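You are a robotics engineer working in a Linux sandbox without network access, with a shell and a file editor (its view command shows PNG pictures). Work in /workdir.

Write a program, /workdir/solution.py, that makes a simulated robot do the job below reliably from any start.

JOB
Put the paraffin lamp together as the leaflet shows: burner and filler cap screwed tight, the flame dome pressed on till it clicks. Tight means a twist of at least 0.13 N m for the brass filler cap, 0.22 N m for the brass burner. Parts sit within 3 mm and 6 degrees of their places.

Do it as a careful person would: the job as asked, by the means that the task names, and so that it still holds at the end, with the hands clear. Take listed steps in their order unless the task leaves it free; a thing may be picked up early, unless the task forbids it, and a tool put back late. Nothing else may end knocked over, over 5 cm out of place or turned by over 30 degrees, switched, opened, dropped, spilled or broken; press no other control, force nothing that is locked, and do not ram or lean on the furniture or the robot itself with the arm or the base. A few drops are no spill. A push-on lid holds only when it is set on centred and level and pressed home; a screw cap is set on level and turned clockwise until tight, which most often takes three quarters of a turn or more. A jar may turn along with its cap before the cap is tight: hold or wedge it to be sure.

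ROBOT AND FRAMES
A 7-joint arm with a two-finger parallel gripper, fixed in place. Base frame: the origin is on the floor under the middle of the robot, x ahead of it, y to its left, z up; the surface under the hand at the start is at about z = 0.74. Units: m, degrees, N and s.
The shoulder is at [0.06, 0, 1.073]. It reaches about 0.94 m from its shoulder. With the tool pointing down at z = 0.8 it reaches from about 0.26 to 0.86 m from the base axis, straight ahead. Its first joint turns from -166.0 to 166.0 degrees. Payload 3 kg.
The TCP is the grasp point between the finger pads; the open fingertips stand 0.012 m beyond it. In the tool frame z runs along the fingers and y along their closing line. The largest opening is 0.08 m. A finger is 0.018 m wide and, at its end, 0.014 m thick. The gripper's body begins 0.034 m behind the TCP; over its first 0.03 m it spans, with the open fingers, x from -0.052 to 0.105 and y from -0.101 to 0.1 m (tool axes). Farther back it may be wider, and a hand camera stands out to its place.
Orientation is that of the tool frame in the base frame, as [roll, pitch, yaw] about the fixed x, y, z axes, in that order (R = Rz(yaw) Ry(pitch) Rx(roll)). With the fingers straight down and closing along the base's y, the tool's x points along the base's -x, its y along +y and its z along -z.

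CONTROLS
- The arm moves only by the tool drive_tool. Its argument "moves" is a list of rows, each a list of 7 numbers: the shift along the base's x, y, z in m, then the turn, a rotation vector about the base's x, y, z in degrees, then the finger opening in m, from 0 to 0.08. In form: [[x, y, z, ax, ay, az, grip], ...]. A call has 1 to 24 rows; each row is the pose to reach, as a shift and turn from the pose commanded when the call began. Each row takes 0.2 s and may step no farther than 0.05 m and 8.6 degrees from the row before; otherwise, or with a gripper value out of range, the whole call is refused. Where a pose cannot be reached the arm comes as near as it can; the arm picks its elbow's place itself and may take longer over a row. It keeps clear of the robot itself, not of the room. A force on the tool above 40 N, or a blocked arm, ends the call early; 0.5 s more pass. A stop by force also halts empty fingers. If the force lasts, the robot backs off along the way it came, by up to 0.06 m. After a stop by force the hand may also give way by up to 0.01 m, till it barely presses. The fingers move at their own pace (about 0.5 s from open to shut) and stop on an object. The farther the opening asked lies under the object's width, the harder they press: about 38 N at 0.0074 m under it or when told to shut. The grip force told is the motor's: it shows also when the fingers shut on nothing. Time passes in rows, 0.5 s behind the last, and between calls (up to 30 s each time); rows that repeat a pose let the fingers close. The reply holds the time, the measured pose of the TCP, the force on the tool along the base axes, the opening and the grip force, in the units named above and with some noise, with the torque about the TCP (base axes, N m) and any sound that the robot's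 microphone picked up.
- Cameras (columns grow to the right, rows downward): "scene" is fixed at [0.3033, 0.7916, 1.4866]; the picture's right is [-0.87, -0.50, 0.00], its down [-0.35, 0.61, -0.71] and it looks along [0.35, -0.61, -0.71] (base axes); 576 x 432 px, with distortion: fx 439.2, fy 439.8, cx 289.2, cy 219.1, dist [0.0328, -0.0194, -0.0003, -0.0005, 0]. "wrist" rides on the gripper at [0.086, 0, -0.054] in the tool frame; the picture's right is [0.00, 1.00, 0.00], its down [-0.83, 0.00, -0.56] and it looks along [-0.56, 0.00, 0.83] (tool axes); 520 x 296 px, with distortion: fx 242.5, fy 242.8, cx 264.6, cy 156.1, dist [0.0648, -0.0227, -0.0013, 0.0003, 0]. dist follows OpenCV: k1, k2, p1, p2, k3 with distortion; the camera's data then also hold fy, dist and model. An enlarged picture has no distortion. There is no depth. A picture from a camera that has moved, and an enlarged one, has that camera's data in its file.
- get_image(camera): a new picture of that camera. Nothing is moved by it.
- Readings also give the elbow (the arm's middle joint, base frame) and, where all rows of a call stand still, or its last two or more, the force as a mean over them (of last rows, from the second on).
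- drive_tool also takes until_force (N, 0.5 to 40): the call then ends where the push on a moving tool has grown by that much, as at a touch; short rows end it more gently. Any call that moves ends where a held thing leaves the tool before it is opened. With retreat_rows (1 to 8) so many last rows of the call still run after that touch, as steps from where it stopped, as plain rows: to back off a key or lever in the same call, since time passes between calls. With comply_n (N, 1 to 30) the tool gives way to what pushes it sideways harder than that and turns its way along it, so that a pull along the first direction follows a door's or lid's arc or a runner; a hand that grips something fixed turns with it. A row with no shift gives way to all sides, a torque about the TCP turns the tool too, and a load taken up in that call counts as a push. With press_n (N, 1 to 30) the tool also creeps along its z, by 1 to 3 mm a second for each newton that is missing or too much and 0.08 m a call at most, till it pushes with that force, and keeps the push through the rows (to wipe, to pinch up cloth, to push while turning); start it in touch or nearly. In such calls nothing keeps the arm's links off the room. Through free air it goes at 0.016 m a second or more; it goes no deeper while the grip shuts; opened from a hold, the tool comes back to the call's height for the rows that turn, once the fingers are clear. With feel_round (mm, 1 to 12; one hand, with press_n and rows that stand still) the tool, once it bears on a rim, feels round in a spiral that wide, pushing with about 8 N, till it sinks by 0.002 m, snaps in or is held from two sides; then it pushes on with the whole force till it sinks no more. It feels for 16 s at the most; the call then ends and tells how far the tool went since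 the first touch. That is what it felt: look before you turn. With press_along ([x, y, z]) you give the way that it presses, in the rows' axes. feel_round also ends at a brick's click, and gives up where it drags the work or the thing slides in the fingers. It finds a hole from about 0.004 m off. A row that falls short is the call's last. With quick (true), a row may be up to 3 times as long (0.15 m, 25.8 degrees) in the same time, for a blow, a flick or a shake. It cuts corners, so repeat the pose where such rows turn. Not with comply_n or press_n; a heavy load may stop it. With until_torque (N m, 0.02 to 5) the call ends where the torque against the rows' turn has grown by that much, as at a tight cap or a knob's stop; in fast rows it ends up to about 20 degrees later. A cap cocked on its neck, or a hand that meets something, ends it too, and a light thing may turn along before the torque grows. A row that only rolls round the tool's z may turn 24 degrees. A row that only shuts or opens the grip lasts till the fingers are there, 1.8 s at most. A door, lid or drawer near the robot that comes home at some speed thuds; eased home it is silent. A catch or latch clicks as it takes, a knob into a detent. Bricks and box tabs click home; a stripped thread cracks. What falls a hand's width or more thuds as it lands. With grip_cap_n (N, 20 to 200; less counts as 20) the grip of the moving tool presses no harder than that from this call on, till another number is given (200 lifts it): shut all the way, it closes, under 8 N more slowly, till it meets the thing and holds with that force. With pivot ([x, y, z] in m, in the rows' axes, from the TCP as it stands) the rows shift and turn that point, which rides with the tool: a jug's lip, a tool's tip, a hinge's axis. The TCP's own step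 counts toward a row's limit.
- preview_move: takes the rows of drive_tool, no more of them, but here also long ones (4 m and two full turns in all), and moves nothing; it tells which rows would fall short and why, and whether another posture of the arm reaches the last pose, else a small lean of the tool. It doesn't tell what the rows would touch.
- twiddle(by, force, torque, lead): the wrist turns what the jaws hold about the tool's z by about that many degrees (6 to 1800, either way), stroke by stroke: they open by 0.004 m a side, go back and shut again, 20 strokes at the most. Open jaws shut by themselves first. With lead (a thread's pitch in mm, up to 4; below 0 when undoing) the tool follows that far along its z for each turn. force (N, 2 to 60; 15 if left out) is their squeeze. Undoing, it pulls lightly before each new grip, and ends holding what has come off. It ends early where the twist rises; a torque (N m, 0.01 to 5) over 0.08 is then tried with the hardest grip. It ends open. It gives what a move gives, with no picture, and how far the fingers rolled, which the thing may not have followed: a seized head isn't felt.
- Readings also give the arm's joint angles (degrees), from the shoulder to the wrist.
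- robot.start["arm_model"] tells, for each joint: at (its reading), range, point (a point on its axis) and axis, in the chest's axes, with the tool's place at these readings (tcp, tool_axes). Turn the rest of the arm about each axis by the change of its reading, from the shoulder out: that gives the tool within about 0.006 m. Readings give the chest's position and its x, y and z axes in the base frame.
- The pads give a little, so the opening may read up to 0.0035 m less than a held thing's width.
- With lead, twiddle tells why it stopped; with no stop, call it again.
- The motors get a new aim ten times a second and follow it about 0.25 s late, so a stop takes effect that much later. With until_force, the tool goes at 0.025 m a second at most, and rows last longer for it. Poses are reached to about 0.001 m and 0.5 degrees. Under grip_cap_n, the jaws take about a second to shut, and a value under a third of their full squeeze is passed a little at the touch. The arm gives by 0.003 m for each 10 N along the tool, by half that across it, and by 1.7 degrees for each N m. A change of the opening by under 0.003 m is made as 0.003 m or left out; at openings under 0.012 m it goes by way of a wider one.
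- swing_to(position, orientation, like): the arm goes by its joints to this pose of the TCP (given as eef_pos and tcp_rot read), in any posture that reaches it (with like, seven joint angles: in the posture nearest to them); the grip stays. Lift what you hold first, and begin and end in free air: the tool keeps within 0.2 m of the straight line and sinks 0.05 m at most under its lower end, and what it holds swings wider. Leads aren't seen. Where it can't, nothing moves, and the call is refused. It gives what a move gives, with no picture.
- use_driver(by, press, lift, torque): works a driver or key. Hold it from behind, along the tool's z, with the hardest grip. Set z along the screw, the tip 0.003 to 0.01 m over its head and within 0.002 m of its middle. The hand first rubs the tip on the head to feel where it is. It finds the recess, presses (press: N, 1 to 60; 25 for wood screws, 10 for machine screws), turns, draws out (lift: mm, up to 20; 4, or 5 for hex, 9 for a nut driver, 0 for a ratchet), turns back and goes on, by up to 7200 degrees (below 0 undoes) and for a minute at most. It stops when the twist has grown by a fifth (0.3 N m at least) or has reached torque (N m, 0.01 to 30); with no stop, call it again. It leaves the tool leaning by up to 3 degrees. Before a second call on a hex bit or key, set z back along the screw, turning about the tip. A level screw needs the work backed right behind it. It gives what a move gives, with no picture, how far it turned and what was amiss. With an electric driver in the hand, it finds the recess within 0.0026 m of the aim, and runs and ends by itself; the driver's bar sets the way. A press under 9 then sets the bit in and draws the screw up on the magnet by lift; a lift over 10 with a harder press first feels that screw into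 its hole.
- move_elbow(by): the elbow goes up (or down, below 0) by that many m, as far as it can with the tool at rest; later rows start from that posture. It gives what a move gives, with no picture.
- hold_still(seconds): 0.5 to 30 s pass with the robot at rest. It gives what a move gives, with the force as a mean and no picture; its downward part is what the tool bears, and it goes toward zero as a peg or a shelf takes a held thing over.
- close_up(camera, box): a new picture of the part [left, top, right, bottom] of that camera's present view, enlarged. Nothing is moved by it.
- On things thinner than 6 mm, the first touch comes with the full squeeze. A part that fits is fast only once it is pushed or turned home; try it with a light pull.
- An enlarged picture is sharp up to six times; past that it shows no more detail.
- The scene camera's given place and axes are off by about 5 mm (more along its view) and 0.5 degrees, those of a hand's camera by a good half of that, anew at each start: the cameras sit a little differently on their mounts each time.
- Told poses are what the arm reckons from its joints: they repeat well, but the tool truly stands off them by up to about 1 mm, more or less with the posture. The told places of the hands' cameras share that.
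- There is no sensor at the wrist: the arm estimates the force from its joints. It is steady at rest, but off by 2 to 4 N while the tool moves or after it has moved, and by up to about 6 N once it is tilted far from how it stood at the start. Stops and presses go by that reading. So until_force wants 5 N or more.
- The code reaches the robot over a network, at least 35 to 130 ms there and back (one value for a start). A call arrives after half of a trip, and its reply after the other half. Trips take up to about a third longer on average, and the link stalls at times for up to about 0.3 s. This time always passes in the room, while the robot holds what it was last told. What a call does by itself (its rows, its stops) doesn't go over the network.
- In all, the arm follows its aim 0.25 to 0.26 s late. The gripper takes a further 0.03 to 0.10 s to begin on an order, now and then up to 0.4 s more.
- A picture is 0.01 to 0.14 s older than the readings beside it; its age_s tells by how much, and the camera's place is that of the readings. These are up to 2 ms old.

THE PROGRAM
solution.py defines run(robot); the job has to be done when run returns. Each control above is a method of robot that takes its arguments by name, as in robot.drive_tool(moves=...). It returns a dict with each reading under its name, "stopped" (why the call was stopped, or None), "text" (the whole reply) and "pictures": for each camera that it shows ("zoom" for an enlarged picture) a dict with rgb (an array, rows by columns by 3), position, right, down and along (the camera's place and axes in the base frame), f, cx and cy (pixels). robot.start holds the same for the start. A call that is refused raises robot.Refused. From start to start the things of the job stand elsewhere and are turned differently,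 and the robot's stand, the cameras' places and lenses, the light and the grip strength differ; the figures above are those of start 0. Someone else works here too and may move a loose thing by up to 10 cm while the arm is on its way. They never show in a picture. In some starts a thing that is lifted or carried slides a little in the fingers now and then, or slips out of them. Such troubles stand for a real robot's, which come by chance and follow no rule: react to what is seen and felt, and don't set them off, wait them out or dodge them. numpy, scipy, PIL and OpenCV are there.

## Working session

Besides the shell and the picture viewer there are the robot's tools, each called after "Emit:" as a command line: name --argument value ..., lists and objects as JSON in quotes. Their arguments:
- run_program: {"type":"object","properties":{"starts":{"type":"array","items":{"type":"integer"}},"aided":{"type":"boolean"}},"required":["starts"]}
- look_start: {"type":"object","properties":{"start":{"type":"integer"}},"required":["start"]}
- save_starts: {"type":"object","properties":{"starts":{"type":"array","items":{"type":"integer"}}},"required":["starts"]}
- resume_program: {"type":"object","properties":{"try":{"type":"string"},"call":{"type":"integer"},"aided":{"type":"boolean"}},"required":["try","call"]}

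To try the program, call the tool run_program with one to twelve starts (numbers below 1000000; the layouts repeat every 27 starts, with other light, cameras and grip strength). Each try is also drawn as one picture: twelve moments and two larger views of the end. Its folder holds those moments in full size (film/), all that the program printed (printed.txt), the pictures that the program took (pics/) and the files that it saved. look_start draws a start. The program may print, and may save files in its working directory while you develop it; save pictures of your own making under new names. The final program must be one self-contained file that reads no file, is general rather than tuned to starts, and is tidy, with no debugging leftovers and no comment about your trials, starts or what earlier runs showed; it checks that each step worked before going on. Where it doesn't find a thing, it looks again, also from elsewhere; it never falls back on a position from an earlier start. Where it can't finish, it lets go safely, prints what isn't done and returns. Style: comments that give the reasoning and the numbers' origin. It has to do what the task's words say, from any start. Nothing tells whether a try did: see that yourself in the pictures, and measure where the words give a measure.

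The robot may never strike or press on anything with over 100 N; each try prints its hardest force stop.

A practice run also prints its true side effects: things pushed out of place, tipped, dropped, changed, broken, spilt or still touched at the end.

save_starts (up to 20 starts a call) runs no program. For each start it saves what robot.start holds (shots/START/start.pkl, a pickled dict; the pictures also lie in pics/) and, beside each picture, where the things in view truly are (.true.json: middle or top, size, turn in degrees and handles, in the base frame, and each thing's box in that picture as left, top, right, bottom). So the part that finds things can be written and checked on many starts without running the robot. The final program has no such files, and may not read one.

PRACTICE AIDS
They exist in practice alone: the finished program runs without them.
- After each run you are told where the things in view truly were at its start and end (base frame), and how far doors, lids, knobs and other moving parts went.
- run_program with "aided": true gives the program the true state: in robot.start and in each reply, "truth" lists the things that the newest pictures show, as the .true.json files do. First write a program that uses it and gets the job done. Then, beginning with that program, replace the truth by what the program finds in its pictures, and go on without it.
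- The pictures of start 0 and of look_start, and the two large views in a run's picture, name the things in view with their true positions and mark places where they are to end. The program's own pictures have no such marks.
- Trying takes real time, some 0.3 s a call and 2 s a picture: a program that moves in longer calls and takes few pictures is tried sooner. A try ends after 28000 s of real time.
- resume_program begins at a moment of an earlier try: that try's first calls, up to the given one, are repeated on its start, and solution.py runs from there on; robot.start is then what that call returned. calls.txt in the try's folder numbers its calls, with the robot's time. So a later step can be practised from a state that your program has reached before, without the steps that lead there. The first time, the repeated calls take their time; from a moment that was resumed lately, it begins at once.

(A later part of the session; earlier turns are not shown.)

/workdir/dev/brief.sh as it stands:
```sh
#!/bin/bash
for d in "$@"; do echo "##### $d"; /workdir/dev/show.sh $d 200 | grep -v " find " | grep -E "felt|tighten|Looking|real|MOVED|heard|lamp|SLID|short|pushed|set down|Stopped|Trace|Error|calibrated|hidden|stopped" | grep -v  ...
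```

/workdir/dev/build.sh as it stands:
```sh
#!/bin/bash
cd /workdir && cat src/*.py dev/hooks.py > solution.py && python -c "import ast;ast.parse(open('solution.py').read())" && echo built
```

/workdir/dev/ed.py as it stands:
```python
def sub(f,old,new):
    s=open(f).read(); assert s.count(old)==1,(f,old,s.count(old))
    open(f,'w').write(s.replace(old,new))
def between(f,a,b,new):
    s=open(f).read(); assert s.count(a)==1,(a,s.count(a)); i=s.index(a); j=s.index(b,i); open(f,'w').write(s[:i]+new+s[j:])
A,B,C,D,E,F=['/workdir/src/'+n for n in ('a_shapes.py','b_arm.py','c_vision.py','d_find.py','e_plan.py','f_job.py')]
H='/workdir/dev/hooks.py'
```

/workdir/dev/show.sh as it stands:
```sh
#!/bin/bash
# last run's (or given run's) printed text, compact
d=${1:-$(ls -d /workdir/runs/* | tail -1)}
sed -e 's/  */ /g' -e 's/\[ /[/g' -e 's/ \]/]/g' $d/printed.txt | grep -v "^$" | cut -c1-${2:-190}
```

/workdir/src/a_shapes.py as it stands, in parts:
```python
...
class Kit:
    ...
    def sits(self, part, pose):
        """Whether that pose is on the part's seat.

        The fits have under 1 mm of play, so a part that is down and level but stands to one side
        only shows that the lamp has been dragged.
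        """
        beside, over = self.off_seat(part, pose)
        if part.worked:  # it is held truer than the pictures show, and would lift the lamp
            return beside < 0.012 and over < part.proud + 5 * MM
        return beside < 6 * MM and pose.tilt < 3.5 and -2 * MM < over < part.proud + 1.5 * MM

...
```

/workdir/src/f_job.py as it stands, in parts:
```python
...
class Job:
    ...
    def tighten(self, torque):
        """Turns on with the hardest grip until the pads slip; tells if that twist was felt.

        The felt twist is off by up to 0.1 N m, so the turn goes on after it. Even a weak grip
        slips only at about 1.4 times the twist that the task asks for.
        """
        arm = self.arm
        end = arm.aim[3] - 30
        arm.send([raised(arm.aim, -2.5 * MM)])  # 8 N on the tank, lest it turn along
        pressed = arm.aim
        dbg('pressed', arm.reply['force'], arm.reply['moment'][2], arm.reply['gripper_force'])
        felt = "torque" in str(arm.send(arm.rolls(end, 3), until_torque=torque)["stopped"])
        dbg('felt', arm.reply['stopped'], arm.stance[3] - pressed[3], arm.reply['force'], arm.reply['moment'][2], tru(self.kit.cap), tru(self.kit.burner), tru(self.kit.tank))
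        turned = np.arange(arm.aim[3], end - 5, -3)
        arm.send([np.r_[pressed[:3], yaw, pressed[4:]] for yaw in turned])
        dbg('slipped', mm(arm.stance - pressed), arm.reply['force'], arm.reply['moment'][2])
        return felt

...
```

```bash
cd /workdir; dev/show.sh runs/036_start11 260 | grep -E "/[0-9]+ (burner|cap) " | sed "s/ t0 z[0-9]*//g"
```

```text
#487/1 burner 0.05 0 0.1 0.1 F [-0.7, 1.6, -0.8] M [-0.15, -0.13, -0.13] 0.1 ('T[753,129] y-90', 'T[753,129] y-98')
#490/1 burner 0.05 -2 -1.8 -1.7 F [-1.0, 1.4, 0.2] M [-0.16, -0.19, -0.16] 0.0 ('T[753,129] y-90', 'T[753,129] y-98')
#493/1 burner 0.05 -4 -4.1 -4.0 F [-1.3, 0.5, -0.4] M [-0.04, -0.02, -0.04] 0.1 ('T[753,129] y-90', 'T[753,129] y-98')
#496/1 burner 0.05 -6 -6.0 -6.0 F [-0.5, 0.5, 0.6] M [-0.14, -0.14, -0.13] 0.1 ('T[753,129] y-90', 'T[753,129] y-98')
#499/1 burner 0.05 -8 -7.9 -7.9 F [-2.0, 0.8, 0.6] M [-0.09, -0.08, -0.07] 0.0 ('T[753,129] y-90', 'T[753,129] y-98')
#502/1 burner 0.05 -10 -9.8 -9.8 F [-2.1, 0.7, 0.1] M [0.06, 0.08, 0.07] 0.0 ('T[753,129] y-90', 'T[753,129] y-98')
#505/1 burner 0.05 -12 -12.0 -12.0 F [-2.6, 0.6, 0.6] M [-0.12, -0.1, -0.11] 0.0 ('T[753,129] y-90', 'T[753,129] y-98')
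#508/1 burner 0.05 -14 -13.8 -13.8 F [-1.5, -1.0, -1.1] M [0.06, 0.05, 0.02] 0.1 ('T[753,129] y-90', 'T[753,129] y-98')
#511/1 burner 0.05 -16 -16.1 -16.1 F [-2.2, -1.0, -0.5] M [0.01, 0.0, 0.02] 0.0 ('T[753,129] y-90', 'T[753,129] y-98')
#514/1 burner 0.05 -18 -18.0 -18.0 F [-2.1, -0.3, -0.1] M [0.01, 0.0, -0.01] 0.0 ('T[753,129] y-90', 'T[753,129] y-98')
#517/1 burner 0.05 -20 -19.9 -19.9 F [-1.8, -0.1, 0.1] M [0.06, 0.07, 0.05] 0.1 ('T[753,129] y-90', 'T[753,129] y-98')
#520/1 burner 0.05 -18 -18.0 -18.0 F [-2.9, 0.6, -1.3] M [0.02, 0.02, -0.02] 0.0 ('T[753,129] y-90', 'T[753,129] y-98')
#523/1 burner 0.05 -16 -16.1 -16.2 F [-2.0, 0.6, -1.0] M [0.03, 0.02, 0.01] 0.0 ('T[753,129] y-90', 'T[753,129] y-98')
#526/1 burner 0.05 -14 -13.8 -13.9 F [-0.9, 0.4, -0.3] M [-0.13, -0.13, -0.11] 0.1 ('T[753,129] y-90', 'T[753,129] y-98')
#529/1 burner 0.05 -12 -12.0 -12.0 F [-1.8, 1.1, -0.3] M [-0.09, -0.08, -0.07] 0.1 ('T[753,129] y-90', 'T[753,129] y-98')
#532/1 burner 0.05 -10 -10.0 -10.0 F [-2.3, 1.6, 0.3] M [-0.03, -0.04, -0.03] 0.2 ('T[753,129] y-90', 'T[753,129] y-98')
#535/1 burner 0.05 -8 -8.2 -8.2 F [-3.2, -0.2, 0.1] M [-0.12, -0.11, -0.11] 0.1 ('T[753,129] y-90', 'T[753,129] y-98')
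#538/1 burner 0.05 -6 -6.0 -6.1 F [-2.4, 1.1, 0.5] M [-0.03, -0.02, -0.03] 0.1 ('T[753,129] y-90', 'T[753,129] y-98')
#541/1 burner 0.05 -4 -4.1 -4.2 F [-1.7, 0.8, -0.8] M [-0.21, -0.23, -0.21] 0.1 ('T[753,129] y-90', 'T[753,129] y-98')
#544/1 burner 0.05 -2 -1.8 -1.9 F [-2.1, 2.4, -0.6] M [-0.27, -0.28, -0.28] 0.0 ('T[753,129] y-90', 'T[753,129] y-98')
#547/1 burner 0.05 0 -0.2 -0.2 F [-1.4, 1.9, 0.2] M [0.07, 0.06, 0.08] 0.0 ('T[753,129] y-90', 'T[753,129] y-98')
#550/1 burner 0.05 2 2.1 2.1 F [-1.5, 0.7, 0.8] M [-0.06, -0.08, -0.07] 0.1 ('T[753,129] y-90', 'T[753,129] y-98')
#553/1 burner 0.05 4 4.0 3.9 F [-1.4, 2.4, -0.9] M [-0.05, -0.05, -0.04] 0.1 ('T[753,129] y-90', 'T[753,129] y-98')
#559/1 burner 0.032 0 -0.2 -0.2 F [0.3, 1.9, -1.5] M [-0.27, -0.27, -0.33] 36.8 ('T[753,129] y-90', 'T[753,129] y-98')
#562/1 burner 0.032 -2 -1.9 -2.2 F [-0.6, 2.7, -2.3] M [0.12, -0.08, -0.05] 36.5 ('T[753,129] y-90', 'T[753,129] y-98')
#565/1 burner 0.032 -4 -4.1 -4.3 F [-1.3, 2.0, -4.0] M [-0.02, -0.07, -0.12] 34.7 ('T[753,129] y-90', 'T[753,129] y-98')
#568/1 burner 0.032 -6 -5.1 -5.4 F [-1.0, 2.2, -2.7] M [0.4, 0.13, 0.37] 34.6 ('T[753,129] y-90', 'T[753,129] y-98')
#571/1 burner 0.032 -8 -7.0 -7.2 F [0.2, 2.8, -1.0] M [0.28, 0.67, 0.15] 34.4 ('T[753,129] y-91', 'T[753,129] y-99')
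#574/1 burner 0.032 -10 -8.7 -9.1 F [-2.8, 1.3, 1.5] M [0.6, 0.56, 0.16] 34.9 ('T[753,129] y-92', 'T[753,129] y-99')
#577/1 burner 0.032 -12 -10.8 -11.1 F [-1.8, 1.2, 0.1] M [0.79, 0.34, 0.51] 35.9 ('T[753,129] y-93', 'T[753,129] y-100')
#580/1 burner 0.032 -14 -12.8 -13.1 F [-2.4, 2.0, 0.9] M [0.49, 0.25, 0.21] 36.1 ('T[752,129] y-95', 'T[752,129] y-101')
#583/1 burner 0.032 -16 -15.1 -15.3 F [-2.2, 1.1, 0.9] M [0.23, 0.54, 0.53] 36.6 ('T[752,129] y-96', 'T[752,129] y-103')
#586/1 burner 0.032 -18 -16.8 -17.1 F [0.0, 2.1, 0.2] M [0.39, 0.25, 0.47] 36.2 ('T[752,129] y-98', 'T[752,129] y-104')
#589/1 burner 0.032 -20 -19.1 -19.3 F [-1.1, 2.2, 1.3] M [0.4, 0.59, 0.51] 37.0 ('T[753,129] y-99', 'T[753,129] y-106')
#592/1 burner 0.032 -18 -18.0 -17.6 F [-1.1, 2.0, 1.9] M [-0.06, 0.06, 0.33] 36.2 ('T[753,129] y-99', 'T[753,129] y-106')
#595/1 burner 0.032 -16 -15.9 -15.6 F [-0.8, 2.1, 1.4] M [-0.08, 0.17, 0.15] 34.7 ('T[753,129] y-99', 'T[753,129] y-106')
#598/1 burner 0.032 -14 -15.0 -14.2 F [-0.9, 2.5, 1.9] M [-0.51, -0.06, -0.16] 34.2 ('T[752,129] y-99', 'T[752,129] y-105')
#601/1 burner 0.032 -12 -12.4 -12.1 F [-2.0, 3.2, 0.4] M [-0.21, -0.38, -0.26] 34.8 ('T[752,129] y-97', 'T[752,129] y-104')
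#604/1 burner 0.032 -10 -10.5 -10.0 F [-2.2, -0.2, -0.3] M [-0.29, -0.29, -0.3] 34.8 ('T[752,128] y-95', 'T[752,128] y-102')
#607/1 burner 0.032 -8 -8.6 -8.3 F [-1.3, -1.7, 0.4] M [-0.62, -0.05, -0.12] 34.9 ('T[752,128] y-93', 'T[752,128] y-100')
#610/1 burner 0.032 -6 -6.9 -6.7 F [-0.3, 1.7, -1.1] M [-0.53, -0.36, -0.36] 35.1 ('T[752,128] y-92', 'T[752,128] y-99')
#613/1 burner 0.032 -4 -5.3 -4.7 F [-1.6, 1.3, 0.5] M [-0.78, -0.64, -0.5] 35.3 ('T[752,128] y-91', 'T[752,128] y-99')
#616/1 burner 0.032 -2 -2.9 -2.5 F [-2.2, -2.5, -1.5] M [-0.61, -0.46, -0.34] 36.5 ('T[752,128] y-90', 'T[752,128] y-98')
#619/1 burner 0.032 0 -0.8 -0.4 F [-2.2, -0.1, -0.8] M [-0.7, -0.54, -0.49] 36.5 ('T[752,129] y-89', 'T[752,129] y-97')
#622/1 burner 0.032 2 0.9 1.2 F [-4.0, -1.5, 1.5] M [-0.49, -0.45, -0.36] 37.5 ('T[752,128] y-88', 'T[752,128] y-96')
#625/1 burner 0.032 4 2.9 3.3 F [-5.5, 0.2, 2.2] M [-0.5, -0.44, -0.29] 37.5 ('T[752,128] y-86', 'T[752,128] y-95')
```

```bash
cd /workdir; cat > dev/stats.py <<'EOF'
import re,sys,glob,collections,numpy as np
S=collections.defaultdict(list)
for d in sys.argv[1:]:
    for l in open(d+'/printed.txt'):
        m=re.search(r'study (.*?) (\d\.\d\d) \[(.*?)\] moved \[(.*?)\] tilt ([\d.]+) T\[(-?\d+),(-?\d+)\] y-?\d+ t(\d+) z(\d+)',l)
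        if not m: continue
        name,score,p,_,tilt,x,y,t,z=m.groups(); p=np.array(p.split(),float)
        if int(t)>1: continue
        S[name,'lamp' if int(z)>780 else 'table'].append((float(score),float(tilt),*(p-[int(x),int(y),int(z)])))
np.set_printoptions(precision=1,suppress=True,linewidth=200)
for k in sorted(S):
    a=np.array(S[k]); print('%-16s %-5s n=%2d score min %.2f med %.2f | tilt'%(*k,len(a),a[:,0].min(),np.median(a[:,0])),np.sort(a[:,1])[-4:],'| xy err',np.sort(np.hypot(a[:,2],a[:,3]))[-3:],'| z',np.percentile(a[:,4],[0,50,100]))
EOF
python dev/stats.py runs/027* runs/029* runs/033* runs/034*
```

```text
burner           lamp  n=18 score min 0.73 med 0.86 | tilt [0.3 0.4 0.5 0.7] | xy err [1.4 2.2 2.3] | z [-2.2 -0.8  0. ]
burner           table n=11 score min 0.81 med 0.90 | tilt [0.2 0.4 0.4 0.4] | xy err [1.7 1.9 2.3] | z [-2.1 -0.6  0. ]
chimney holder   lamp  n= 9 score min 0.78 med 0.89 | tilt [0.3 0.4 0.5 0.5] | xy err [1.2 1.5 1.8] | z [-2.  -0.7 -0.4]
chimney holder   table n=10 score min 0.77 med 0.86 | tilt [0.3 0.3 0.4 0.5] | xy err [1.6 1.7 2.2] | z [-1.6 -0.8  0. ]
cork washer      lamp  n=10 score min 0.66 med 0.94 | tilt [0.5 0.5 0.5 3.3] | xy err [1.2 1.3 1.5] | z [-1.7 -1.1 -0.2]
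cork washer      table n=10 score min 0.74 med 0.81 | tilt [0.4 0.5 0.5 0.9] | xy err [1.3 1.4 2.1] | z [-2.  -1.  -0.4]
filler cap       lamp  n=24 score min 0.69 med 0.82 | tilt [2.4 2.4 2.6 3. ] | xy err [1.6 1.6 1.8] | z [-2.  -0.4  0.6]
filler cap       table n=19 score min 0.74 med 0.83 | tilt [1.4 1.5 1.6 1.8] | xy err [1.3 1.6 2.2] | z [-1.9 -0.7  0.2]
flame dome       lamp  n=18 score min 0.74 med 0.90 | tilt [0.4 0.5 0.6 0.8] | xy err [1.6 2.  2.1] | z [-2.2 -0.8  0.4]
flame dome       table n=12 score min 0.76 med 0.86 | tilt [0.3 0.6 0.7 0.7] | xy err [1.4 1.7 2.2] | z [-2.1 -0.8 -0.4]
glass chimney    lamp  n= 9 score min 0.68 med 0.71 | tilt [0.4 0.4 0.5 0.6] | xy err [2.1 2.2 3.1] | z [-2.5 -0.8 -0.2]
glass chimney    table n=11 score min 0.59 med 0.71 | tilt [0.2 0.2 0.3 0.5] | xy err [1.7 2.5 2.5] | z [-1.9 -0.8 -0.4]
red washer       lamp  n=16 score min 0.54 med 0.89 | tilt [2.4 2.8 3.9 4.6] | xy err [1.4 1.6 2.4] | z [-2.2 -0.9 -0.1]
red washer       table n=16 score min 0.82 med 0.95 | tilt [0.2 0.2 0.3 0.4] | xy err [1.3 1.5 1.6] | z [-1.4 -0.8 -0.2]
shade            lamp  n= 9 score min 0.73 med 0.81 | tilt [0.2 0.3 0.3 0.4] | xy err [1.2 1.9 2.6] | z [-2.1 -0.9 -0.4]
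shade            table n=11 score min 0.33 med 0.90 | tilt [ 0.2  0.3  0.4 98.3] | xy err [ 1.6  1.8 31.2] | z [-2.  -1.  40.5]
shade ring       lamp  n= 9 score min 0.66 med 0.78 | tilt [0.4 0.4 0.6 0.8] | xy err [1.2 1.4 2. ] | z [-2.5 -1.4 -0.7]
shade ring       table n=10 score min 0.73 med 0.80 | tilt [0.2 0.2 0.4 0.8] | xy err [1.4 1.4 1.7] | z [-1.9 -1.1 -0.3]
wick tube        lamp  n=10 score min 0.72 med 0.82 | tilt [0.3 0.3 0.4 1.1] | xy err [1.5 1.5 2.3] | z [-1.9 -1.2 -0.3]
wick tube        table n=15 score min 0.70 med 0.81 | tilt [0.2 0.3 0.3 0.3] | xy err [1.9 2.  2.6] | z [-2.3 -1.  -0.2]
```

```bash
cd /workdir; for d in runs/027* runs/029* runs/033* runs/034*; do echo "$(basename $d) $(dev/show.sh $d | grep -o 'calibrated.*' | cut -c1-110)"; dev/show.sh $d | grep -B1 " touch " | grep -v "^--" | awk '/measure/{for(i=1;i<=NF;i++) if($i=="moved") z=$(i-1); t=$NF} /touch/{printf "    z_est %s true %s touch %s\n", z, t, $6}'; done
```

```text
027_start12 calibrated 0.96 [-0.5 0.6 0.4] [-0.7 -0. -0.7] [548.2 248.7 738.4] [548.3 248.8 818.5] [579.3 205.8 818.5] T[5
    z_est 738.6] true z740 touch 1.
    z_est 753.] true z754 touch 0.6
027_start5 calibrated 0.96 [3.4 1.3 -4.9] [2.5 1. -1.8] [389.1 -300.8 739.6] [389.2 -300.8 819.8] [348.2 -334.4 819.8] T[
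    z_est 739.6] true z740 touch 0.3
    z_est 753.6] true z754 touch 0.4
027_start6 calibrated 0.94 [3.2 -0.2 -0.5] [2.2 -0.5 -1.2] [705.6 58.6 739.2] [705.5 58.7 819.3] [706.8 5.7 819.4] T[705,
    z_est 739.2] true z740 touch 1.3
    z_est 753.8] true z754 touch 0.6
027_start7 calibrated 0.95 [-1.6 1.9 -0.8] [-0.1 0.2 3.5] [721.3 123.1 739.7] [721.3 123.1 819.8] [712.8 70.8 819.8] T[72
    z_est 744.] true z744 touch 0.4
    z_est 819.6] true z820 touch 0.7
    z_est 753.3] true z754 touch 1.
029_start11 calibrated 0.95 [-0.3 -0.1 1.6] [-1. -0.1 1.9] [753. 130.9 739.3] [753. 130.9 819.5] [756.4 78.1 819.5] T[753,
    z_est 739.5] true z740 touch 0.6
    z_est 739.7] true z740 touch 0.5
029_start8 calibrated 0.84 [2.1 -2.6 -10.2] [-0.8 -2. 2.9] [643.5 224.2 739.9] [645.2 224.8 819.] [644.7 277.8 819.1] T[6
    z_est 739.3] true z740 touch 1.2
    z_est 738.8] true z740 touch 1.3
029_start9 calibrated 0.95 [-1.9 2.3 -1.3] [1.2 1.5 -0.5] [695.1 145.6 739.3] [695.1 145.7 819.4] [698.2 92.8 819.5] T[69
    z_est 739.5] true z740 touch 0.6
    z_est 739.2] true z740 touch 0.4
033_start15 calibrated 0.91 [-0.9 0.1 -2.1] [-3.9 2.1 3.1] [727.4 183.6 738.5] [727.4 183.7 818.6] [692.5 223.5 818.6] T[7
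    z_est 739.1] true z740 touch 0.5
    z_est 752.4] true z754 touch 1.4
033_start16 calibrated 0.94 [2.2 -1.3 -3.9] [4.1 1.7 0.6] [743. 98.2 739.] [743. 98.2 819.1] [787.2 127.4 819.3] T[744,97]
    z_est 739.4] true z740 touch 0.3
033_start18 calibrated 0.95 [4.5 0.5 -8.6] [1.7 -2.5 0.9] [740. 190.6 739.7] [740. 190.6 820.] [687.6 182.7 819.9] T[739,1
    z_est 739.8] true z740 touch 0.1
    z_est 753.7] true z754 touch 0.3
034_start10 calibrated 0.93 [-0.2 -2.3 -0.9] [-1.6 -3.8 -2.6] [635. 78.4 738.9] [635.1 78.4 818.9] [640.8 25.7 818.9] T[63
    z_est 739.5] true z740 touch 0.1
    z_est 752.8] true z754 touch 0.8
034_start11 calibrated 0.95 [-0.2 -0.1 1.7] [-1.2 -0.1 2.2] [753. 130.9 739.2] [753. 130.9 819.4] [756.4 78.1 819.4] T[753
    z_est 739.2] true z740 touch 0.8
    z_est 739.1] true z740 touch 0.8
    z_est 753.1] true z754 touch 0.2
034_start13 calibrated 0.89 [2.4 -1.8 2.1] [0.6 2.6 2.] [600. 238.6 737.9] [600. 238.6 817.9] [548.4 251. 817.9] T[600,239
    z_est 738.4] true z740 touch 2.3
    z_est 818.2] true z820 touch 2.
    z_est 752.] true z754 touch 1.9
034_start9 calibrated 0.94 [-1.7 2.8 -0.4] [0.1 0.4 1.5] [695.1 145.6 738.7] [695.1 145.6 818.8] [698. 92.7 818.9] T[695,
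    z_est 738.9] true z740 touch 1.4
    z_est 752.8] true z754 touch -0.3
```

```bash
cd /workdir; cat dev/t_cal.py; dev/show.sh runs/034_start13 | grep -E "in hand"; dev/show.sh runs/034_start9 | grep -E "in hand"; dev/show.sh runs/034_start11 | grep -E "in hand"
```

```text
"""replays the calibration of runs, also with the told mount put off on purpose"""
import sys,time,re; sys.path.insert(0,'/workdir/dev')
from ev import *
G['dbg']=lambda *a:None
rng=np.random.default_rng(0)
for run in sys.argv[1:]:
    start,E=events(run); txt=open(run+'/printed.txt').read()
    last=int(re.search(r'#(\d+)/\d+ calibrated',txt).group(1))
    log,zs=run_pics(run); e0=[e for e in E if e['kind']=='find' and e['args'][0]=='red washer'][0]
    first=max(e['last'] for e in E if e['kind']=='find' and e['last']<last)
    tags=[z[0] for k,z in enumerate(zs) if first<z[0]<=last and not (k+1<len(zs) and zs[k+1][2]==z[2] and zs[k+1][0]==z[0]+1)]
    get=views(run,start,e0); T=e0['truth']['paraffin lamp tank']['centre']; ref=None
    for trial in range(4):
        j=job_at(start,e0); kit=j.kit
        if trial:   # as if the true mount lay 11 mm from the told one
            off=unit(rng.normal(size=3)*[1,1,2])*0.011
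            j.eyes.mount=ref*Pose(off)
            V=[get(k,(j.eyes.mount.p,j.eyes.mount.R)) for k in e0['args'][1][1][:3]]
            for p in kit.all: p.pose=None
            kit.tank.pose=Pose(np.r_[T[:2],TABLE])
            if not j.finder.find_lamp(V,0.2): print('  not found'); continue
        V=[get(k,(j.eyes.mount.p,j.eyes.mount.R)) for k in tags]; t=time.time()
        sh=j.eyes.calibrate([kit.tank,kit.neck,kit.filler],V)
        ref=ref or j.eyes.mount
        print(run[5:],len(V),'%.2f'%sh,mm(j.eyes.mount.p-j.eyes.told_mount.p),'tank',mm(kit.tank.pose.p-[T[0],T[1],TABLE]),'neck',mm(kit.neck.pose.p-[T[0],T[1],.82]),'%.1fs'%(time.time()-t),flush=True)
#90/7 in hand [0.7 -0.1 15.7] seen [-0.5 0. 0.4] [-0.1 -0.1 0.]
#134/32 in hand [0.4 -0.1 14.6] seen [-0.4 0. 0.4] [-0.1 0.1 0.]
#184/61 in hand [-3.9 -0.2 17.1] seen [-1.1 0.1 1.] [-0.1 0.1 -0.]
#267/82 in hand [-6.5 0.1 59.] seen [0.2 0.4 -0.7] [-0.6 -0.7 -0.1]
#316/100 in hand [-0.5 -0.1 15.2] seen [-0.1 0. 0.] [-0.4 -0.3 -0.]
#355/116 in hand [-6.4 -0.1 36.9] seen [-0.2 0.2 0.] [-0.4 -0.2 -0.1]
#443/138 in hand [5.3 -66.6 19.] seen [-0.4 -0.2 0.5] [-0.2 -0.2 -0.]
#484/153 in hand [0.3 -0.1 15.] seen [-0.4 0. 0.3] [-0.1 -0.2 0.]
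#521/168 in hand [1.7 -0.1 19.7] seen [-0.3 0. 0.2] [-0. -0. -0.]
#574/187 in hand [1. -0.9 125.2] seen [-0.1 -0.2 -0.] [0.1 -0. 0.]
#611/202 in hand [-79.2 0.1 49.8] seen [1. 0.2 -1.2] [-0.1 -0. -0.1]
#88/7 in hand [0.1 0.3 14.1] seen [-0.1 0. 0.1] [-0. 0.1 -0.]
#128/22 in hand [0.5 0.3 15.] seen [-0.6 -0. 0.3] [-0. -0.6 -0.]
#209/42 in hand [-12.4 0.2 58.3] seen [0.2 0.1 -0.4] [-0.1 -0.2 -0.]
#250/58 in hand [-0.6 0.3 12.8] seen [-0.2 -0. 0.2] [-0. 0. -0.]
#289/74 in hand [0.8 0.3 34.1] seen [0.1 -0.3 0.1] [0.5 0.3 0.]
#381/96 in hand [-0.3 66.9 18.3] seen [-0. 0. 0.1] [0. 0.2 0.]
#420/111 in hand [0.8 0.2 14.3] seen [0.3 -0. -0.2] [0.4 0.1 -0.]
#456/126 in hand [1.3 0.3 20.5] seen [-0.1 -0. 0.1] [0.1 -0. -0.]
#507/145 in hand [-0.2 0.2 125.1] seen [0.2 -0.6 -0.7] [0.4 -0.2 0.]
#568/153 in hand [-0.7 0.8 125.1] seen [0.5 -0.2 -0.4] [0.1 0. 0.]
#605/168 in hand [-78.8 0.8 49.4] seen [0.8 -0. -0.8] [0. 0.1 0.]
#664/185 in hand [-77.8 0.4 49.5] seen [0.1 0. 0.] [-0. 0.1 -0.]
#147/14 in hand [-1.1 -0.3 14.] seen [0.3 -0.2 -0.4] [1.3 -1.1 -0.]
#233/31 in hand [-1.6 -0.5 16.6] seen [-0.3 0. 0.4] [0. 0.3 0.]
#319/52 in hand [3.4 -0.2 59.] seen [0.2 0. -0.5] [-0.1 -0.5 0.]
#361/68 in hand [-1.7 -0.4 13.4] seen [0.2 0. -0.2] [-0. 0.2 -0.]
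#401/84 in hand [-0.6 -0.6 35.1] seen [-0.2 -0.2 0.2] [0.5 0.2 0.]
#492/106 in hand [-1.3 -67.8 18.] seen [0.2 0.2 -0.3] [-0. -0. 0.]
#533/121 in hand [-6.7 -0.4 15.1] seen [0.1 -0. -0.] [0. 0.1 0.]
#572/136 in hand [0.3 -0.4 20.] seen [-0.2 -0. 0.2] [0.2 0.1 -0.]
#623/155 in hand [-0.5 0.1 125.3] seen [0.1 0.2 -0.1] [-0.1 0. -0.]
#703/184 in hand [-78.7 -0.3 49.5] seen [0.5 -0.2 -0.3] [0.1 0.1 0.1]
```

```bash
cd /workdir; cat > /tmp/e5.py <<'EOF'
import sys; sys.path.insert(0,'/workdir/dev')
from ed import *
sub(A,"pose.tilt < 3.5 and","pose.tilt < 6 and")
sub(F,"np.arange(arm.aim[3], end - 5, -3)","np.arange(arm.aim[3], max(arm.aim[3] - 22, end - 5), -3)")
EOF
python /tmp/e5.py; dev/build.sh
```

```text
built
```

Emit:
run_program --starts '[14,15,17,19]' --aided true

```text
start 14: the program ran to its end; ended at 698 s after 571 calls; force stops 0; side effects: none; picture: runs/037_start14/film.png
truly, at the start (base frame, m): paraffin lamp tank middle [0.46, 0.083, 0.787], turned -172.0 degrees; small red washer middle [0.434, -0.258, 0.742], turned -73.0 degrees; wick tube middle [0.68, 0.229, 0.777], turned 11.0 degrees; cork washer middle [0.514, -0.097, 0.756], turned -100.0 degrees; shade ring middle [0.715, -0.041, 0.747], turned -95.0 degrees; chimney holder middle [0.354, 0.297, 0.748], turned 113.0 degrees; glass chimney middle [0.712, 0.101, 0.81], turned -53.0 degrees; lamp shade middle [0.707, -0.323, 0.789], turned -51.0 degrees; brass filler cap middle [0.581, -0.082, 0.748], turned 129.0 degrees; brass burner middle [0.518, 0.378, 0.757], turned 85.0 degrees; steel flame dome middle [0.675, 0.452, 0.751], turned 152.0 degrees; washer board middle [0.51, -0.121, 0.747], turned -100.0 degrees; wick block middle [0.53, 0.25, 0.763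], turned -90.0 degrees
truly, at the end (base frame, m): paraffin lamp tank middle [0.459, 0.082, 0.787], turned -171.0 degrees; wick tube middle [0.459, 0.082, 0.831], turned 84.0 degrees; shade ring middle [0.46, 0.082, 0.851], turned -30.0 degrees; chimney holder middle [0.459, 0.082, 0.856], turned 110.0 degrees; glass chimney middle [0.46, 0.081, 0.922], turned 20.0 degrees; lamp shade middle [0.461, 0.081, 0.897], turned -93.0 degrees; steel flame dome middle [0.459, 0.082, 0.869], turned 107.0 degrees; washer board middle [0.51, -0.121, 0.747], turned -100.0 degrees

start 15: the program ran to its end; ended at 708 s after 580 calls; force stops 0; side effects: none; picture: runs/037_start15/film.png
truly, at the start (base frame, m): paraffin lamp tank middle [0.728, 0.184, 0.787], turned 131.0 degrees; small red washer middle [0.658, -0.077, 0.742], turned -68.0 degrees; wick tube middle [0.651, 0.492, 0.777], turned 109.0 degrees; cork washer middle [0.446, -0.066, 0.756], turned -90.0 degrees; shade ring middle [0.874, -0.244, 0.747], turned 51.0 degrees; chimney holder middle [0.477, 0.199, 0.748], turned -57.0 degrees; glass chimney middle [0.506, 0.312, 0.81], turned -109.0 degrees; lamp shade middle [0.401, -0.285, 0.789], turned -61.0 degrees; brass filler cap middle [0.742, -0.047, 0.748], turned 85.0 degrees; brass burner middle [0.417, 0.306, 0.757], turned 105.0 degrees; steel flame dome middle [0.713, 0.404, 0.751], turned -94.0 degrees; washer board middle [0.446, -0.091, 0.747], turned -90.0 degrees; wick block middle [0.58, 0.2, 0.763], turned -90.0 degrees
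truly, at the end (base frame, m): paraffin lamp tank middle [0.727, 0.184, 0.787], turned 131.0 degrees; shade ring middle [0.728, 0.184, 0.851], turned 74.0 degrees; chimney holder middle [0.728, 0.185, 0.856], turned -37.0 degrees; glass chimney middle [0.729, 0.186, 0.922], turned -58.0 degrees; lamp shade middle [0.728, 0.183, 0.897], turned -66.0 degrees; steel flame dome middle [0.727, 0.184, 0.869], turned -130.0 degrees; wick block middle [0.58, 0.2, 0.763], turned -90.0 degrees

start 17: the program ran to its end; ended at 756 s after 620 calls; force stops 0; side effects: none; picture: runs/037_start17/film.png
truly, at the start (base frame, m): paraffin lamp tank middle [0.758, 0.026, 0.787], turned -20.0 degrees; small red washer middle [0.41, -0.205, 0.742], turned 8.0 degrees; wick tube middle [0.543, 0.512, 0.777], turned 74.0 degrees; cork washer middle [0.504, -0.099, 0.756], turned -117.0 degrees; shade ring middle [0.697, -0.201, 0.747], turned -76.0 degrees; chimney holder middle [0.699, 0.184, 0.748], turned 113.0 degrees; glass chimney middle [0.584, 0.116, 0.81], turned -31.0 degrees; lamp shade middle [0.615, -0.392, 0.789], turned -11.0 degrees; brass filler cap middle [0.556, -0.021, 0.748], turned -38.0 degrees; brass burner middle [0.534, 0.326, 0.757], turned 8.0 degrees; steel flame dome middle [0.745, 0.347, 0.751], turned -145.0 degrees; wick block middle [0.58, 0.2, 0.763], turned -90.0 degrees; washer board middle [0.492, -0.122, 0.747], turned -117.0 degrees
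truly, at the end (base frame, m): paraffin lamp tank middle [0.758, 0.026, 0.787], turned -20.0 degrees; shade ring middle [0.758, 0.027, 0.851], turned 10.0 degrees; glass chimney middle [0.758, 0.027, 0.922], turned 28.0 degrees; lamp shade middle [0.757, 0.028, 0.897], turned 46.0 degrees; brass filler cap middle [0.808, 0.008, 0.832], turned -52.0 degrees; wick block middle [0.58, 0.2, 0.763], turned -90.0 degrees

start 19: the program ran to its end; ended at 1047 s after 909 calls; force stops 0; side effects: none; picture: runs/037_start19/film.png
truly, at the start (base frame, m): paraffin lamp tank middle [0.745, 0.074, 0.787], turned 34.0 degrees; small red washer middle [0.57, 0.157, 0.742], turned -35.0 degrees; wick tube middle [0.722, 0.279, 0.777], turned 161.0 degrees; cork washer middle [0.516, -0.093, 0.756], turned -64.0 degrees; shade ring middle [0.711, -0.116, 0.747], turned -91.0 degrees; chimney holder middle [0.45, 0.42, 0.748], turned 150.0 degrees; glass chimney middle [0.476, 0.253, 0.81], turned -137.0 degrees; lamp shade middle [0.635, -0.292, 0.789], turned -160.0 degrees; brass filler cap middle [0.458, 0.01, 0.748], turned 85.0 degrees; brass burner middle [0.652, 0.483, 0.757], turned -74.0 degrees; steel flame dome middle [0.793, 0.365, 0.751], turned 41.0 degrees; washer board middle [0.527, -0.115, 0.747], turned -64.0 degrees
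truly, at the end (base frame, m): paraffin lamp tank middle [0.745, 0.074, 0.787], turned 33.0 degrees; shade ring middle [0.745, 0.075, 0.851], turned 57.0 degrees; glass chimney middle [0.745, 0.076, 0.922], turned -91.0 degrees; lamp shade middle [0.745, 0.075, 0.897], turned -117.0 degrees; wick block middle [0.58, 0.25, 0.763], turned -90.0 degrees
```

```bash
cd /workdir; dev/brief.sh runs/037_start*
```

```text
##### runs/037_start14
#72/0 calibrated 0.95 [1.2 -3.8 -1.5] [3.2 -2.7 -2.2] [460.5 82.5 739.8] [460.4 82.5 819.9] [408.1 74.8 820.] T[460,83] y-172 t0 z740
#136/26 short [0.2 -0.5 7.8 -0.1 -0.1 -0.] [-0.1, -1.7, -1.6] T[408,74] y170 t0 z832
 #139 drive_tool t=148.2 p=[0.408, 0.0733, 0.8436] F=[-1.2, 0.9, -0.7] o=0.0245 g=18.8 | the tool went since the first touch: [-0.0005, -0.0012, -0.0004] / stopped in row 4: it sank and bears again, o
#180/32 tightened True T[406,74] y165 t0 z824 T[459,82] y-171 t0 z740
#351/86 tightened True T[459,82] y122 t0 z824 T[459,82] y-171 t0 z740
 #480 drive_tool t=586.3 p=[0.4594, 0.0828, 0.8929] F=[-0.7, -0.2, -2.4] o=0.0 g=22.8 | heard: snap
The lamp is put together.
real 670 s, cpu 102 s {'drive_tool': (210, 259), 'close_up': (295, 90), 'drive_tool/until_force': (50, 97), 'drive_tool/press_n': (9, 68), 'move_elbow': (7, 4)}
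real peak MB 328
##### runs/037_start15
#70/0 calibrated 0.91 [-0.8 0.1 -1.8] [-4.4 2.4 2.8] [727.4 183.7 738.4] [727.5 183.7 818.5] [692.5 223.6 818.5] T[728,184] y131 t0 z740
#179/31 tightened True T[693,224] y84 t0 z824 T[727,184] y131 t0 z740
#219/46 SLID
#357/86 tightened True T[727,184] y116 t0 z824 T[727,184] y131 t0 z740
#386/98 SLID
 #484 drive_tool t=593.5 p=[0.7277, 0.1842, 0.8925] F=[-0.7, 2.2, 1.4] o=0.0 g=25.6 | heard: snap
The lamp is put together.
real 680 s, cpu 105 s {'drive_tool': (212, 269), 'close_up': (307, 99), 'move_elbow': (2, 1), 'drive_tool/until_force': (51, 99), 'drive_tool/press_n': (8, 61)}
real peak MB 320
##### runs/037_start17
#70/0 calibrated 0.95 [-0.2 -1.8 2.7] [-0.8 0.5 -2.4] [757.5 26.4 738.7] [757.5 26.5 818.8] [807.4 8.7 818.8] T[758,26] y-20 t0 z740
#184/31 tightened True T[808,8] y-52 t0 z824 T[758,26] y-20 t0 z740
#215/44 SLID
Looking again: the fingers did not come down beside the cork washer.
#401/90 tightened True T[758,26] y-49 t0 z824 T[758,26] y-20 t0 z740
#434/103 SLID
 #529 drive_tool t=642.2 p=[0.757, 0.0259, 0.8928] F=[-11.1, -2.9, 25.8] o=0.0 g=33.8 | heard: snap
The lamp is put together.
real 725 s, cpu 103 s {'drive_tool': (221, 283), 'close_up': (338, 127), 'drive_tool/until_force': (52, 103), 'move_elbow': (1, 0), 'drive_tool/press_n': (8, 61)}
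real peak MB 322
##### runs/037_start19
#70/0 calibrated 0.90 [-1.3 -3.5 1.9] [-3.1 1.6 -1.3] [744.9 72.8 740.1] [744.9 72.8 820.2] [788.7 102.7 820.2] T[745,74] y34 t0 z740
Looking again: the red washer is no longer seen in the fingers.
#143/24 pushed [0.7 -0.9 6.1 0. -0.2 0.] [-2.0, -1.5, 8.8] T[788,104] y-126 t29 z822
#162/40 SLID
Looking again: the red washer slid down in the fingers.
#217/54 pushed [1.4 -0.4 7.4 0.1 -0.3 -0.1] [2.2, 1.4, 1.6] T[788,104] y-124 t24 z822
#240/70 SLID
#240/70 set down red washer [548.6 104.4 755.9 202.1 0. -20.]
 #293 MOVED brass filler cap [0.458, 0.01, 0.748] t0 -> [0.503, -0.015, 0.748] t0, tcp [0.4591, 0.0102, 0.8108] t=317.9
Looking again: the filler cap is not where it was.
#352/108 SLID
#359/111 SLID
#404/117 tightened True T[790,103] y179 t0 z824 T[745,74] y33 t0 z740
#439/132 SLID
 #515 drive_tool t=573.8 p=[0.622, 0.3052, 0.8452] F=[0.0, 1.2, -1.7] o=0.0221 g=0.0 | stopped in row 7: the held thing left the tool
Looking again: the burner slipped out of the fingers.
#631/190 tightened True T[745,74] y-167 t0 z824 T[745,74] y33 t0 z740
#658/202 SLID
Looking again: the shade ring slid down in the fingers.
#717/210 SLID
#721/211 SLID
 #819 drive_tool t=931.9 p=[0.7452, 0.0734, 0.8931] F=[-0.6, 0.9, 3.4] o=0.0 g=23.3 | heard: snap
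The lamp is put together.
real 948 s, cpu 148 s {'drive_tool': (304, 380), 'close_up': (526, 171), 'drive_tool/until_force': (68, 131), 'move_elbow': (3, 3), 'drive_tool/press_n': (8, 68)}
real peak MB 359
```

```bash
cd /workdir; dev/show.sh runs/037_start19 200 | grep -v " find " | sed -n '1,/== filler cap/p'
```

```text
#33/0 filler [787.3 104.3 820.] [118.6 11.1]
#70/0 calibrated 0.90 [-1.3 -3.5 1.9] [-3.1 1.6 -1.3] [744.9 72.8 740.1] [744.9 72.8 820.2] [788.7 102.7 820.2] T[745,74] y34 t0 z740
== red washer call 70 t=70.4
#76/4 study red washer 0.87 [570.3 156.4 740.2] moved [-0.2 -0.8 0.2] tilt 0.1 T[570,157] y-35 t0 z740
#76/4 grasp red washer [570.3 156.4 752.6 117. 0. 0.]
#80/5 measure red washer [570.2 156.3 740.1] moved [-0.1 -0.2 -0.] share 0.98 T[570,157] y-35 t0 z740
#83/5 touch True [0.4 0. -0. -0.1 0.1 0.]
#86/6 measure red washer [570.5 156.5 740.2] moved [0.2 0.3 0.] share 0.94 T[570,157] y-35 t0 z740
#87/6 gripped 26.200000000000003 0.6 [-0.6 0.2 0.2 0.4 0.1 0.]
#89/7 measure red washer [569.9 155.9 740.2] moved [-0.5 -0.5 -0.] share 0.71 T[570,156] y-36 t0 z740
#89/7 in hand [1.6 -0.5 12.4] seen [-1.6 0.2 1.2] [-0.2 -0.4 -0.]
#92/8 held red washer [-0.9 0.1 0.7] [0.1 -0.6 0.] share 0.94 was 0.89 o 26.2 [570.7 154.7] 769.7 T[570,156] y-36 t0 z769
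#95/9 held red washer [2.9 -0.4 27.6] [0.4 -10.5 0.] share 0.32 was 0.12 o 26.0 [788.6 103.4] 860.1 T[788,104] y-125 t29 z822
Looking again: the red washer is no longer seen in the fingers.
#96/10 held red washer [0.8 0. 30.6] [0. -11.1 0.] share 0.30 was 0.16 o 26.0 [788.6 103.4] 860.1 T[788,104] y-125 t29 z822
#133/10 filler [789.2 102.1 820.2] [97.8 11.7]
#140/24 study red washer 0.94 [788. 102.8 830.1] moved [-4.6 -3.8 9.] tilt 28.1 T[788,104] y-125 t29 z822
#143/24 pushed [0.7 -0.9 6.1 0. -0.2 0.] [-2.0, -1.5, 8.8] T[788,104] y-126 t29 z822
#152/38 study red washer 0.90 [788.2 102.8 830.1] moved [-1. 0.7 9.9] tilt 28.4 T[788,104] y-126 t29 z822
#152/38 grasp red washer [782.6 104.9 844.2 -20.9 -0. 0.]
#155/39 measure red washer [788.2 102.8 830.] moved [-0.1 0. 0.] share 0.92 T[788,104] y-126 t29 z822
#159/39 gripped 26.200000000000003 1.0 [0.2 -0.2 0.6 0.1 -0.1 0.]
#160/39 in hand [-6.4 -0.1 14.6] seen [-0. 0. 0.] [0. -0.1 0.]
#162/40 held red washer [-0.8 -0.5 30.1] [0.3 0.8 0.1] share 0.72 was 0.05 o 26.0 [787.6 103.2] 859.5 T[788,104] y-123 t25 z822
#162/40 SLID
Looking again: the red washer slid down in the fingers.
#206/40 filler [789.3 102.1 820.2] [108.3 11.3]
#214/54 study red washer 0.95 [788.2 102.7 830.3] moved [0.2 0.5 1.4] tilt 24.0 T[788,104] y-123 t25 z822
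#217/54 pushed [1.4 -0.4 7.4 0.1 -0.3 -0.1] [2.2, 1.4, 1.6] T[788,104] y-124 t24 z822
#226/68 study red washer 0.91 [788.5 102.7 830.] moved [-0.8 0.7 9.8] tilt 23.8 T[788,104] y-124 t24 z822
#226/68 grasp red washer [783.6 103.3 844.2 173.3 0. 0.]
#231/69 measure red washer [788.4 102.7 830.2] moved [-0.2 -0. 0.] share 0.93 T[788,104] y-124 t24 z822
#235/69 gripped 26.700000000000003 2.6 [-0. -0.2 -0.2 -0.1 0.3 0.2]
#237/69 in hand [6. -0.5 13.9] seen [-0. -0. 0.] [-0. -0. 0.]
#240/70 held red washer [-0.4 0.1 0.3] [-0.1 -0.8 0.] share 0.93 was 0.76 o 26.9 [788.7 102.9] 860.2 T[787,104] y-123 t23 z853
#240/70 SLID
#240/70 set down red washer [548.6 104.4 755.9 202.1 0. -20.]
#244/70 released tilt 2.9 over -0.9 T[548,105] y-97 t0 z740
#254/84 study red washer 0.93 [548.1 104.7 740.1] moved [-0.5 -0.3 -0.6] tilt 0.1 T[548,105] y-97 t0 z740
#254/84 grasp red washer [548.1 104.7 752.5 12.1 0. 0.]
#257/85 measure red washer [548.1 104.7 740.3] moved [0.2 0.1 -0.] share 0.97 T[548,105] y-97 t0 z740
#260/85 touch True [0.3 0. -0.1 -0.1 0. 0.2]
#262/86 measure red washer [548.2 104.3 740.3] moved [0. -0.4 -0.] share 0.98 T[548,105] y-97 t0 z740
#263/86 gripped 25.8 0.6 [-0.1 -0.1 0.2 -0.1 0.2 -0.5]
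#264/87 measure red washer [548.4 104.6 740.3] moved [0.1 0.3 -0.] share 0.94 T[548,105] y-95 t0 z740
#264/87 in hand [-0.1 -0.3 12.7] seen [-1.2 0. 0.9] [-0. -0.6 -0.]
#267/88 held red washer [-0. 0. 0.] [-0.2 -0.2 -0.] share 0.97 was 0.97 o 26.0 [548.3 104.6] 770.4 T[548,105] y-95 t0 z770
#271/89 held red washer [0.5 -0. -0.3] [0.2 0.2 0.] share 0.95 was 0.91 o 26.0 [789.4 101.6] 858.7 T[789,103] y-59 t0 z859
#272/90 measure filler neck [788.7 102.8 820.2] moved [-0.6 0.7 -0.] share 0.90 
#275/91 held red washer [0.4 -0. -0.3] [-0. 0.3 0.] share 0.95 was 0.89 o 26.0 [788.9 102.8] 838.3 T[789,104] y-59 t0 z838
#275/91 over [0.1 0. 0.1 0.2 0. -0.1] T[789,104] y-59 t0 z838 
#276/91 down [0.2 0.4 -0.2 0.2 0.1 -0.1] [-0.5, 2.5, 2.8] T[788,104] y-57 t0 z820
#286/95 study red washer 0.92 [788.1 103.2 820.3] moved [-0.6 0.4 0.1] tilt 0.4 T[788,104] y-57 t0 z820
== filler cap call 286 t=307.2
```

```bash
cd /workdir; dev/show.sh runs/037_start17 200 | grep -v " find " | sed -n '/== cork/,/== burner/p';  dev/show.sh runs/037_start14 200 | grep -v " find " | sed -n '/== filler cap/,/sweep/p'
```

```text
== cork washer call 233 t=286.7
#239/55 study cork washer 0.83 [503. -99.2 752.9] moved [1.4 0. -0.2] tilt 0.3 T[504,-99] y-117 t0 z754
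#239/55 grasp cork washer [503.2 -99.2 765.9 7.4 0. 4.]
#242/56 measure cork washer [502.9 -99.1 752.8] moved [-0.1 0.1 -0.] share 0.90 T[504,-99] y-117 t0 z754
#245/56 touch False [-0.1 0.6 -2.3 -0.1 -0.1 -0.1]
Looking again: the fingers did not come down beside the cork washer.
#280/56 filler [807. 8.1 818.8] [148.3 18.3]
#287/60 study cork washer 0.84 [502.8 -102.1 752.8] moved [-0.1 -0.5 0.9] tilt 0.2 T[504,-102] y-117 t0 z754
#287/60 grasp cork washer [503. -102.2 765.8 -33. -0. 4.]
#290/61 measure cork washer [502.8 -102.2 752.9] moved [-0. -0.1 -0.] share 0.83 T[504,-102] y-117 t0 z754
#293/61 touch True [-0.2 0.4 0.8 -0. -0.1 0.]
#295/62 measure cork washer [502.8 -102.2 752.7] moved [-0.2 0.2 -0.] share 0.87 T[504,-102] y-117 t0 z754
#296/62 gripped 40.9 17.1 [-0.1 -0.7 1. -0. 0. 0.]
#297/63 measure cork washer [502.6 -103.1 752.7] moved [-0.1 -1. 0.] share 0.83 T[503,-103] y-117 t1 z754
#297/63 in hand [-0.8 -0.1 14.1] seen [0.2 -0.1 -0.2] [0.5 0.1 0.]
#300/64 held cork washer [0.1 -0. -0.] [0. 0. 0.] share 0.82 was 0.82 o 40.9 [502.7 -102.7] 782.6 T[503,-103] y-117 t0 z784
#303/65 held cork washer [0.1 -0. -0.1] [-0. 0. -0.] share 0.83 was 0.83 o 40.9 [757.8 26.1] 892.8 T[758,26] y-52 t1 z894
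#307/66 measure burner neck [757.5 26.3 818.8] moved [-0. -0.7 -0.] share 0.86 
#310/67 held cork washer [0.1 -0. -0.1] [0. 0. 0.] share 0.87 was 0.88 o 40.9 [757.7 26.8] 872.0 T[758,27] y-52 t1 z873
#313/68 held cork washer [0.1 -0. -0.1] [0. -0.1 0.] share 0.85 was 0.84 o 40.9 [758. 26.4] 834.9 T[758,26] y-52 t1 z836
#313/68 over [0.5 0.1 0. 0.2 -0. 0.] T[758,26] y-52 t1 z836 
#314/68 down [0.4 -0.1 4.4 0.2 -0.1 0.] [-0.5, -0.9, 0.3] T[758,26] y-52 t1 z824
#322/72 study cork washer 0.95 [757.2 26.6 819.1] moved [-0.2 0.3 0.2] tilt 0.2 T[758,26] y-52 t0 z820
== burner call 322 t=366.6
== filler cap call 111 t=116.6
#116/19 study filler cap 0.80 [581.2 -82.2 740.] moved [1. 0.5 -0.8] tilt 2.3 T[581,-82] y129 t0 z740
#116/19 grasp filler cap [581.6 -82.3 756.1 -19. -0. 8.]
#119/20 measure filler cap [581.2 -82.2 740.] moved [0. -0. 0.] share 0.76 T[581,-82] y129 t0 z740
#123/21 measure filler cap [581.2 -82.3 739.9] moved [-0.1 -0. 0.] share 0.89 T[581,-82] y129 t0 z740
#124/21 gripped 24.5 17.8 [-0.2 -0.5 -0.3 0.1 -0. 0.1]
#125/22 measure filler cap [581.1 -82.2 739.9] moved [-0. 0.1 0.] share 0.98 T[581,-82] y129 t0 z740
#125/22 in hand [-1.7 0.4 15.7] seen [-0. -0. -0.] [0.1 -0.2 0.]
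#128/23 held filler cap [-0.1 -0. 0.] [0. -0.1 0.] share 0.95 was 0.95 o 24.5 [581.9 -82.2] 770.4 T[581,-82] y129 t0 z770
#131/24 held filler cap [0.1 0. -0.1] [0.1 -0.3 0.] share 0.92 was 0.85 o 24.5 [407.7 74.3] 859.3 T[408,74] y170 t0 z860
#132/25 measure filler neck [407.9 75.1 820.] moved [0.1 0.7 -0.] share 0.97 
#135/26 held filler cap [0.1 0. -0.1] [0. -0.2 0.] share 0.90 was 0.90 o 24.5 [407.8 74.7] 837.6 T[408,74] y170 t0 z838
#135/26 over [-0.2 -0.3 -0.4 -0.1 -0.1 -0.] T[408,74] y170 t0 z838 
#136/26 short [0.2 -0.5 7.8 -0.1 -0.1 -0.] [-0.1, -1.7, -1.6] T[408,74] y170 t0 z832
#138/27 held filler cap [0.2 0.1 -0.1] [-0. -0.1 -0.] share 0.92 was 0.88 o 24.5 [408.2 74.6] 831.8 T[408,74] y170 t0 z832
 #139 drive_tool t=148.2 p=[0.408, 0.0733, 0.8436] F=[-1.2, 0.9, -0.7] o=0.0245 g=18.8 | the tool went since the first touch: [-0.0005, -0.0012, -0.0004] / stopped in row 4: it sank and bears again, o
#139/27 down [-0.6 -1.6 3.8 0.1 -0. -0.2] [-1.2, 0.9, -0.7] T[407,73] y171 t0 z828
#148/31 study filler cap 0.86 [407.1 73.1 828.5] moved [-0.8 -1.9 0.] tilt 0.8 T[407,73] y171 t0 z828
#148/31 sweep 211.89980346657353 -98.10019653342647
```

```bash
cd /workdir; python - <<'EOF'
import pickle
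log=pickle.load(open('runs/037_start17/rec.pkl','rb'))
for i in range(240,250):
    n,kw,r=log[i]
    T={t['name']:t for t in r.get('truth',[])}
    print(i,n,r.get('eef_pos'),r.get('force'),r.get('opening'),r.get('stopped'),[(k,T[k]['centre'],T[k]['yaw']) for k in ('cork washer','washer board') if k in T])
EOF
python - <<'EOF'
import cv2,numpy as np
ims=[cv2.imread('/workdir/runs/037_start17/ov/%03d.jpg'%k) for k in (54,55,56,61,62,63)]
ims=[cv2.resize(i,(520,296)) for i in ims]
cv2.imwrite('/workdir/dev/m1.png',np.vstack([np.hstack(ims[:3]),np.hstack(ims[3:])]))
EOF
```

```text
240 drive_tool [0.503, -0.099, 0.8088] [-0.3, -1.5, 0.0] 0.0797 None [('cork washer', [0.504, -0.099, 0.756], -117.0), ('washer board', [0.492, -0.122, 0.747], -117.0)]
241 close_up None None None None [('cork washer', [0.504, -0.099, 0.756], -117.0), ('washer board', [0.492, -0.122, 0.747], -117.0)]
242 close_up None None None None [('cork washer', [0.504, -0.099, 0.756], -117.0), ('washer board', [0.492, -0.122, 0.747], -117.0)]
243 drive_tool [0.503, -0.0988, 0.7774] [0.3, -0.9, -0.4] 0.0558 None [('cork washer', [0.504, -0.099, 0.756], -117.0), ('washer board', [0.492, -0.122, 0.747], -117.0)]
244 drive_tool [0.5032, -0.0986, 0.7699] [0.1, -1.7, -0.2] 0.0558 None [('cork washer', [0.504, -0.099, 0.756], -117.0), ('washer board', [0.492, -0.122, 0.747], -117.0)]
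245 drive_tool [0.5031, -0.0985, 0.7635] [-1.6, -0.9, 0.4] 0.0558 None [('cork washer', [0.504, -0.099, 0.756], -117.0), ('washer board', [0.492, -0.122, 0.747], -117.0)]
246 drive_tool [0.5031, -0.0984, 0.7624] [-1.5, -1.8, 0.5] 0.0629 None [('cork washer', [0.504, -0.102, 0.756], -117.0), ('washer board', [0.492, -0.125, 0.747], -118.0)]
247 drive_tool [0.503, -0.0987, 0.8228] [-0.7, -1.8, -0.4] 0.0629 None [('cork washer', [0.504, -0.102, 0.756], -117.0), ('washer board', [0.492, -0.125, 0.747], -118.0)]
248 drive_tool [0.503, -0.0987, 0.8227] [-0.7, -1.8, -0.4] 0.0797 None [('cork washer', [0.504, -0.102, 0.756], -117.0), ('washer board', [0.492, -0.125, 0.747], -118.0)]
249 drive_tool [0.4808, -0.1588, 1.1602] [0.1, -1.1, -0.9] 0.0797 None [('cork washer', [0.504, -0.102, 0.756], -117.0), ('washer board', [0.492, -0.125, 0.747], -118.0)]
```

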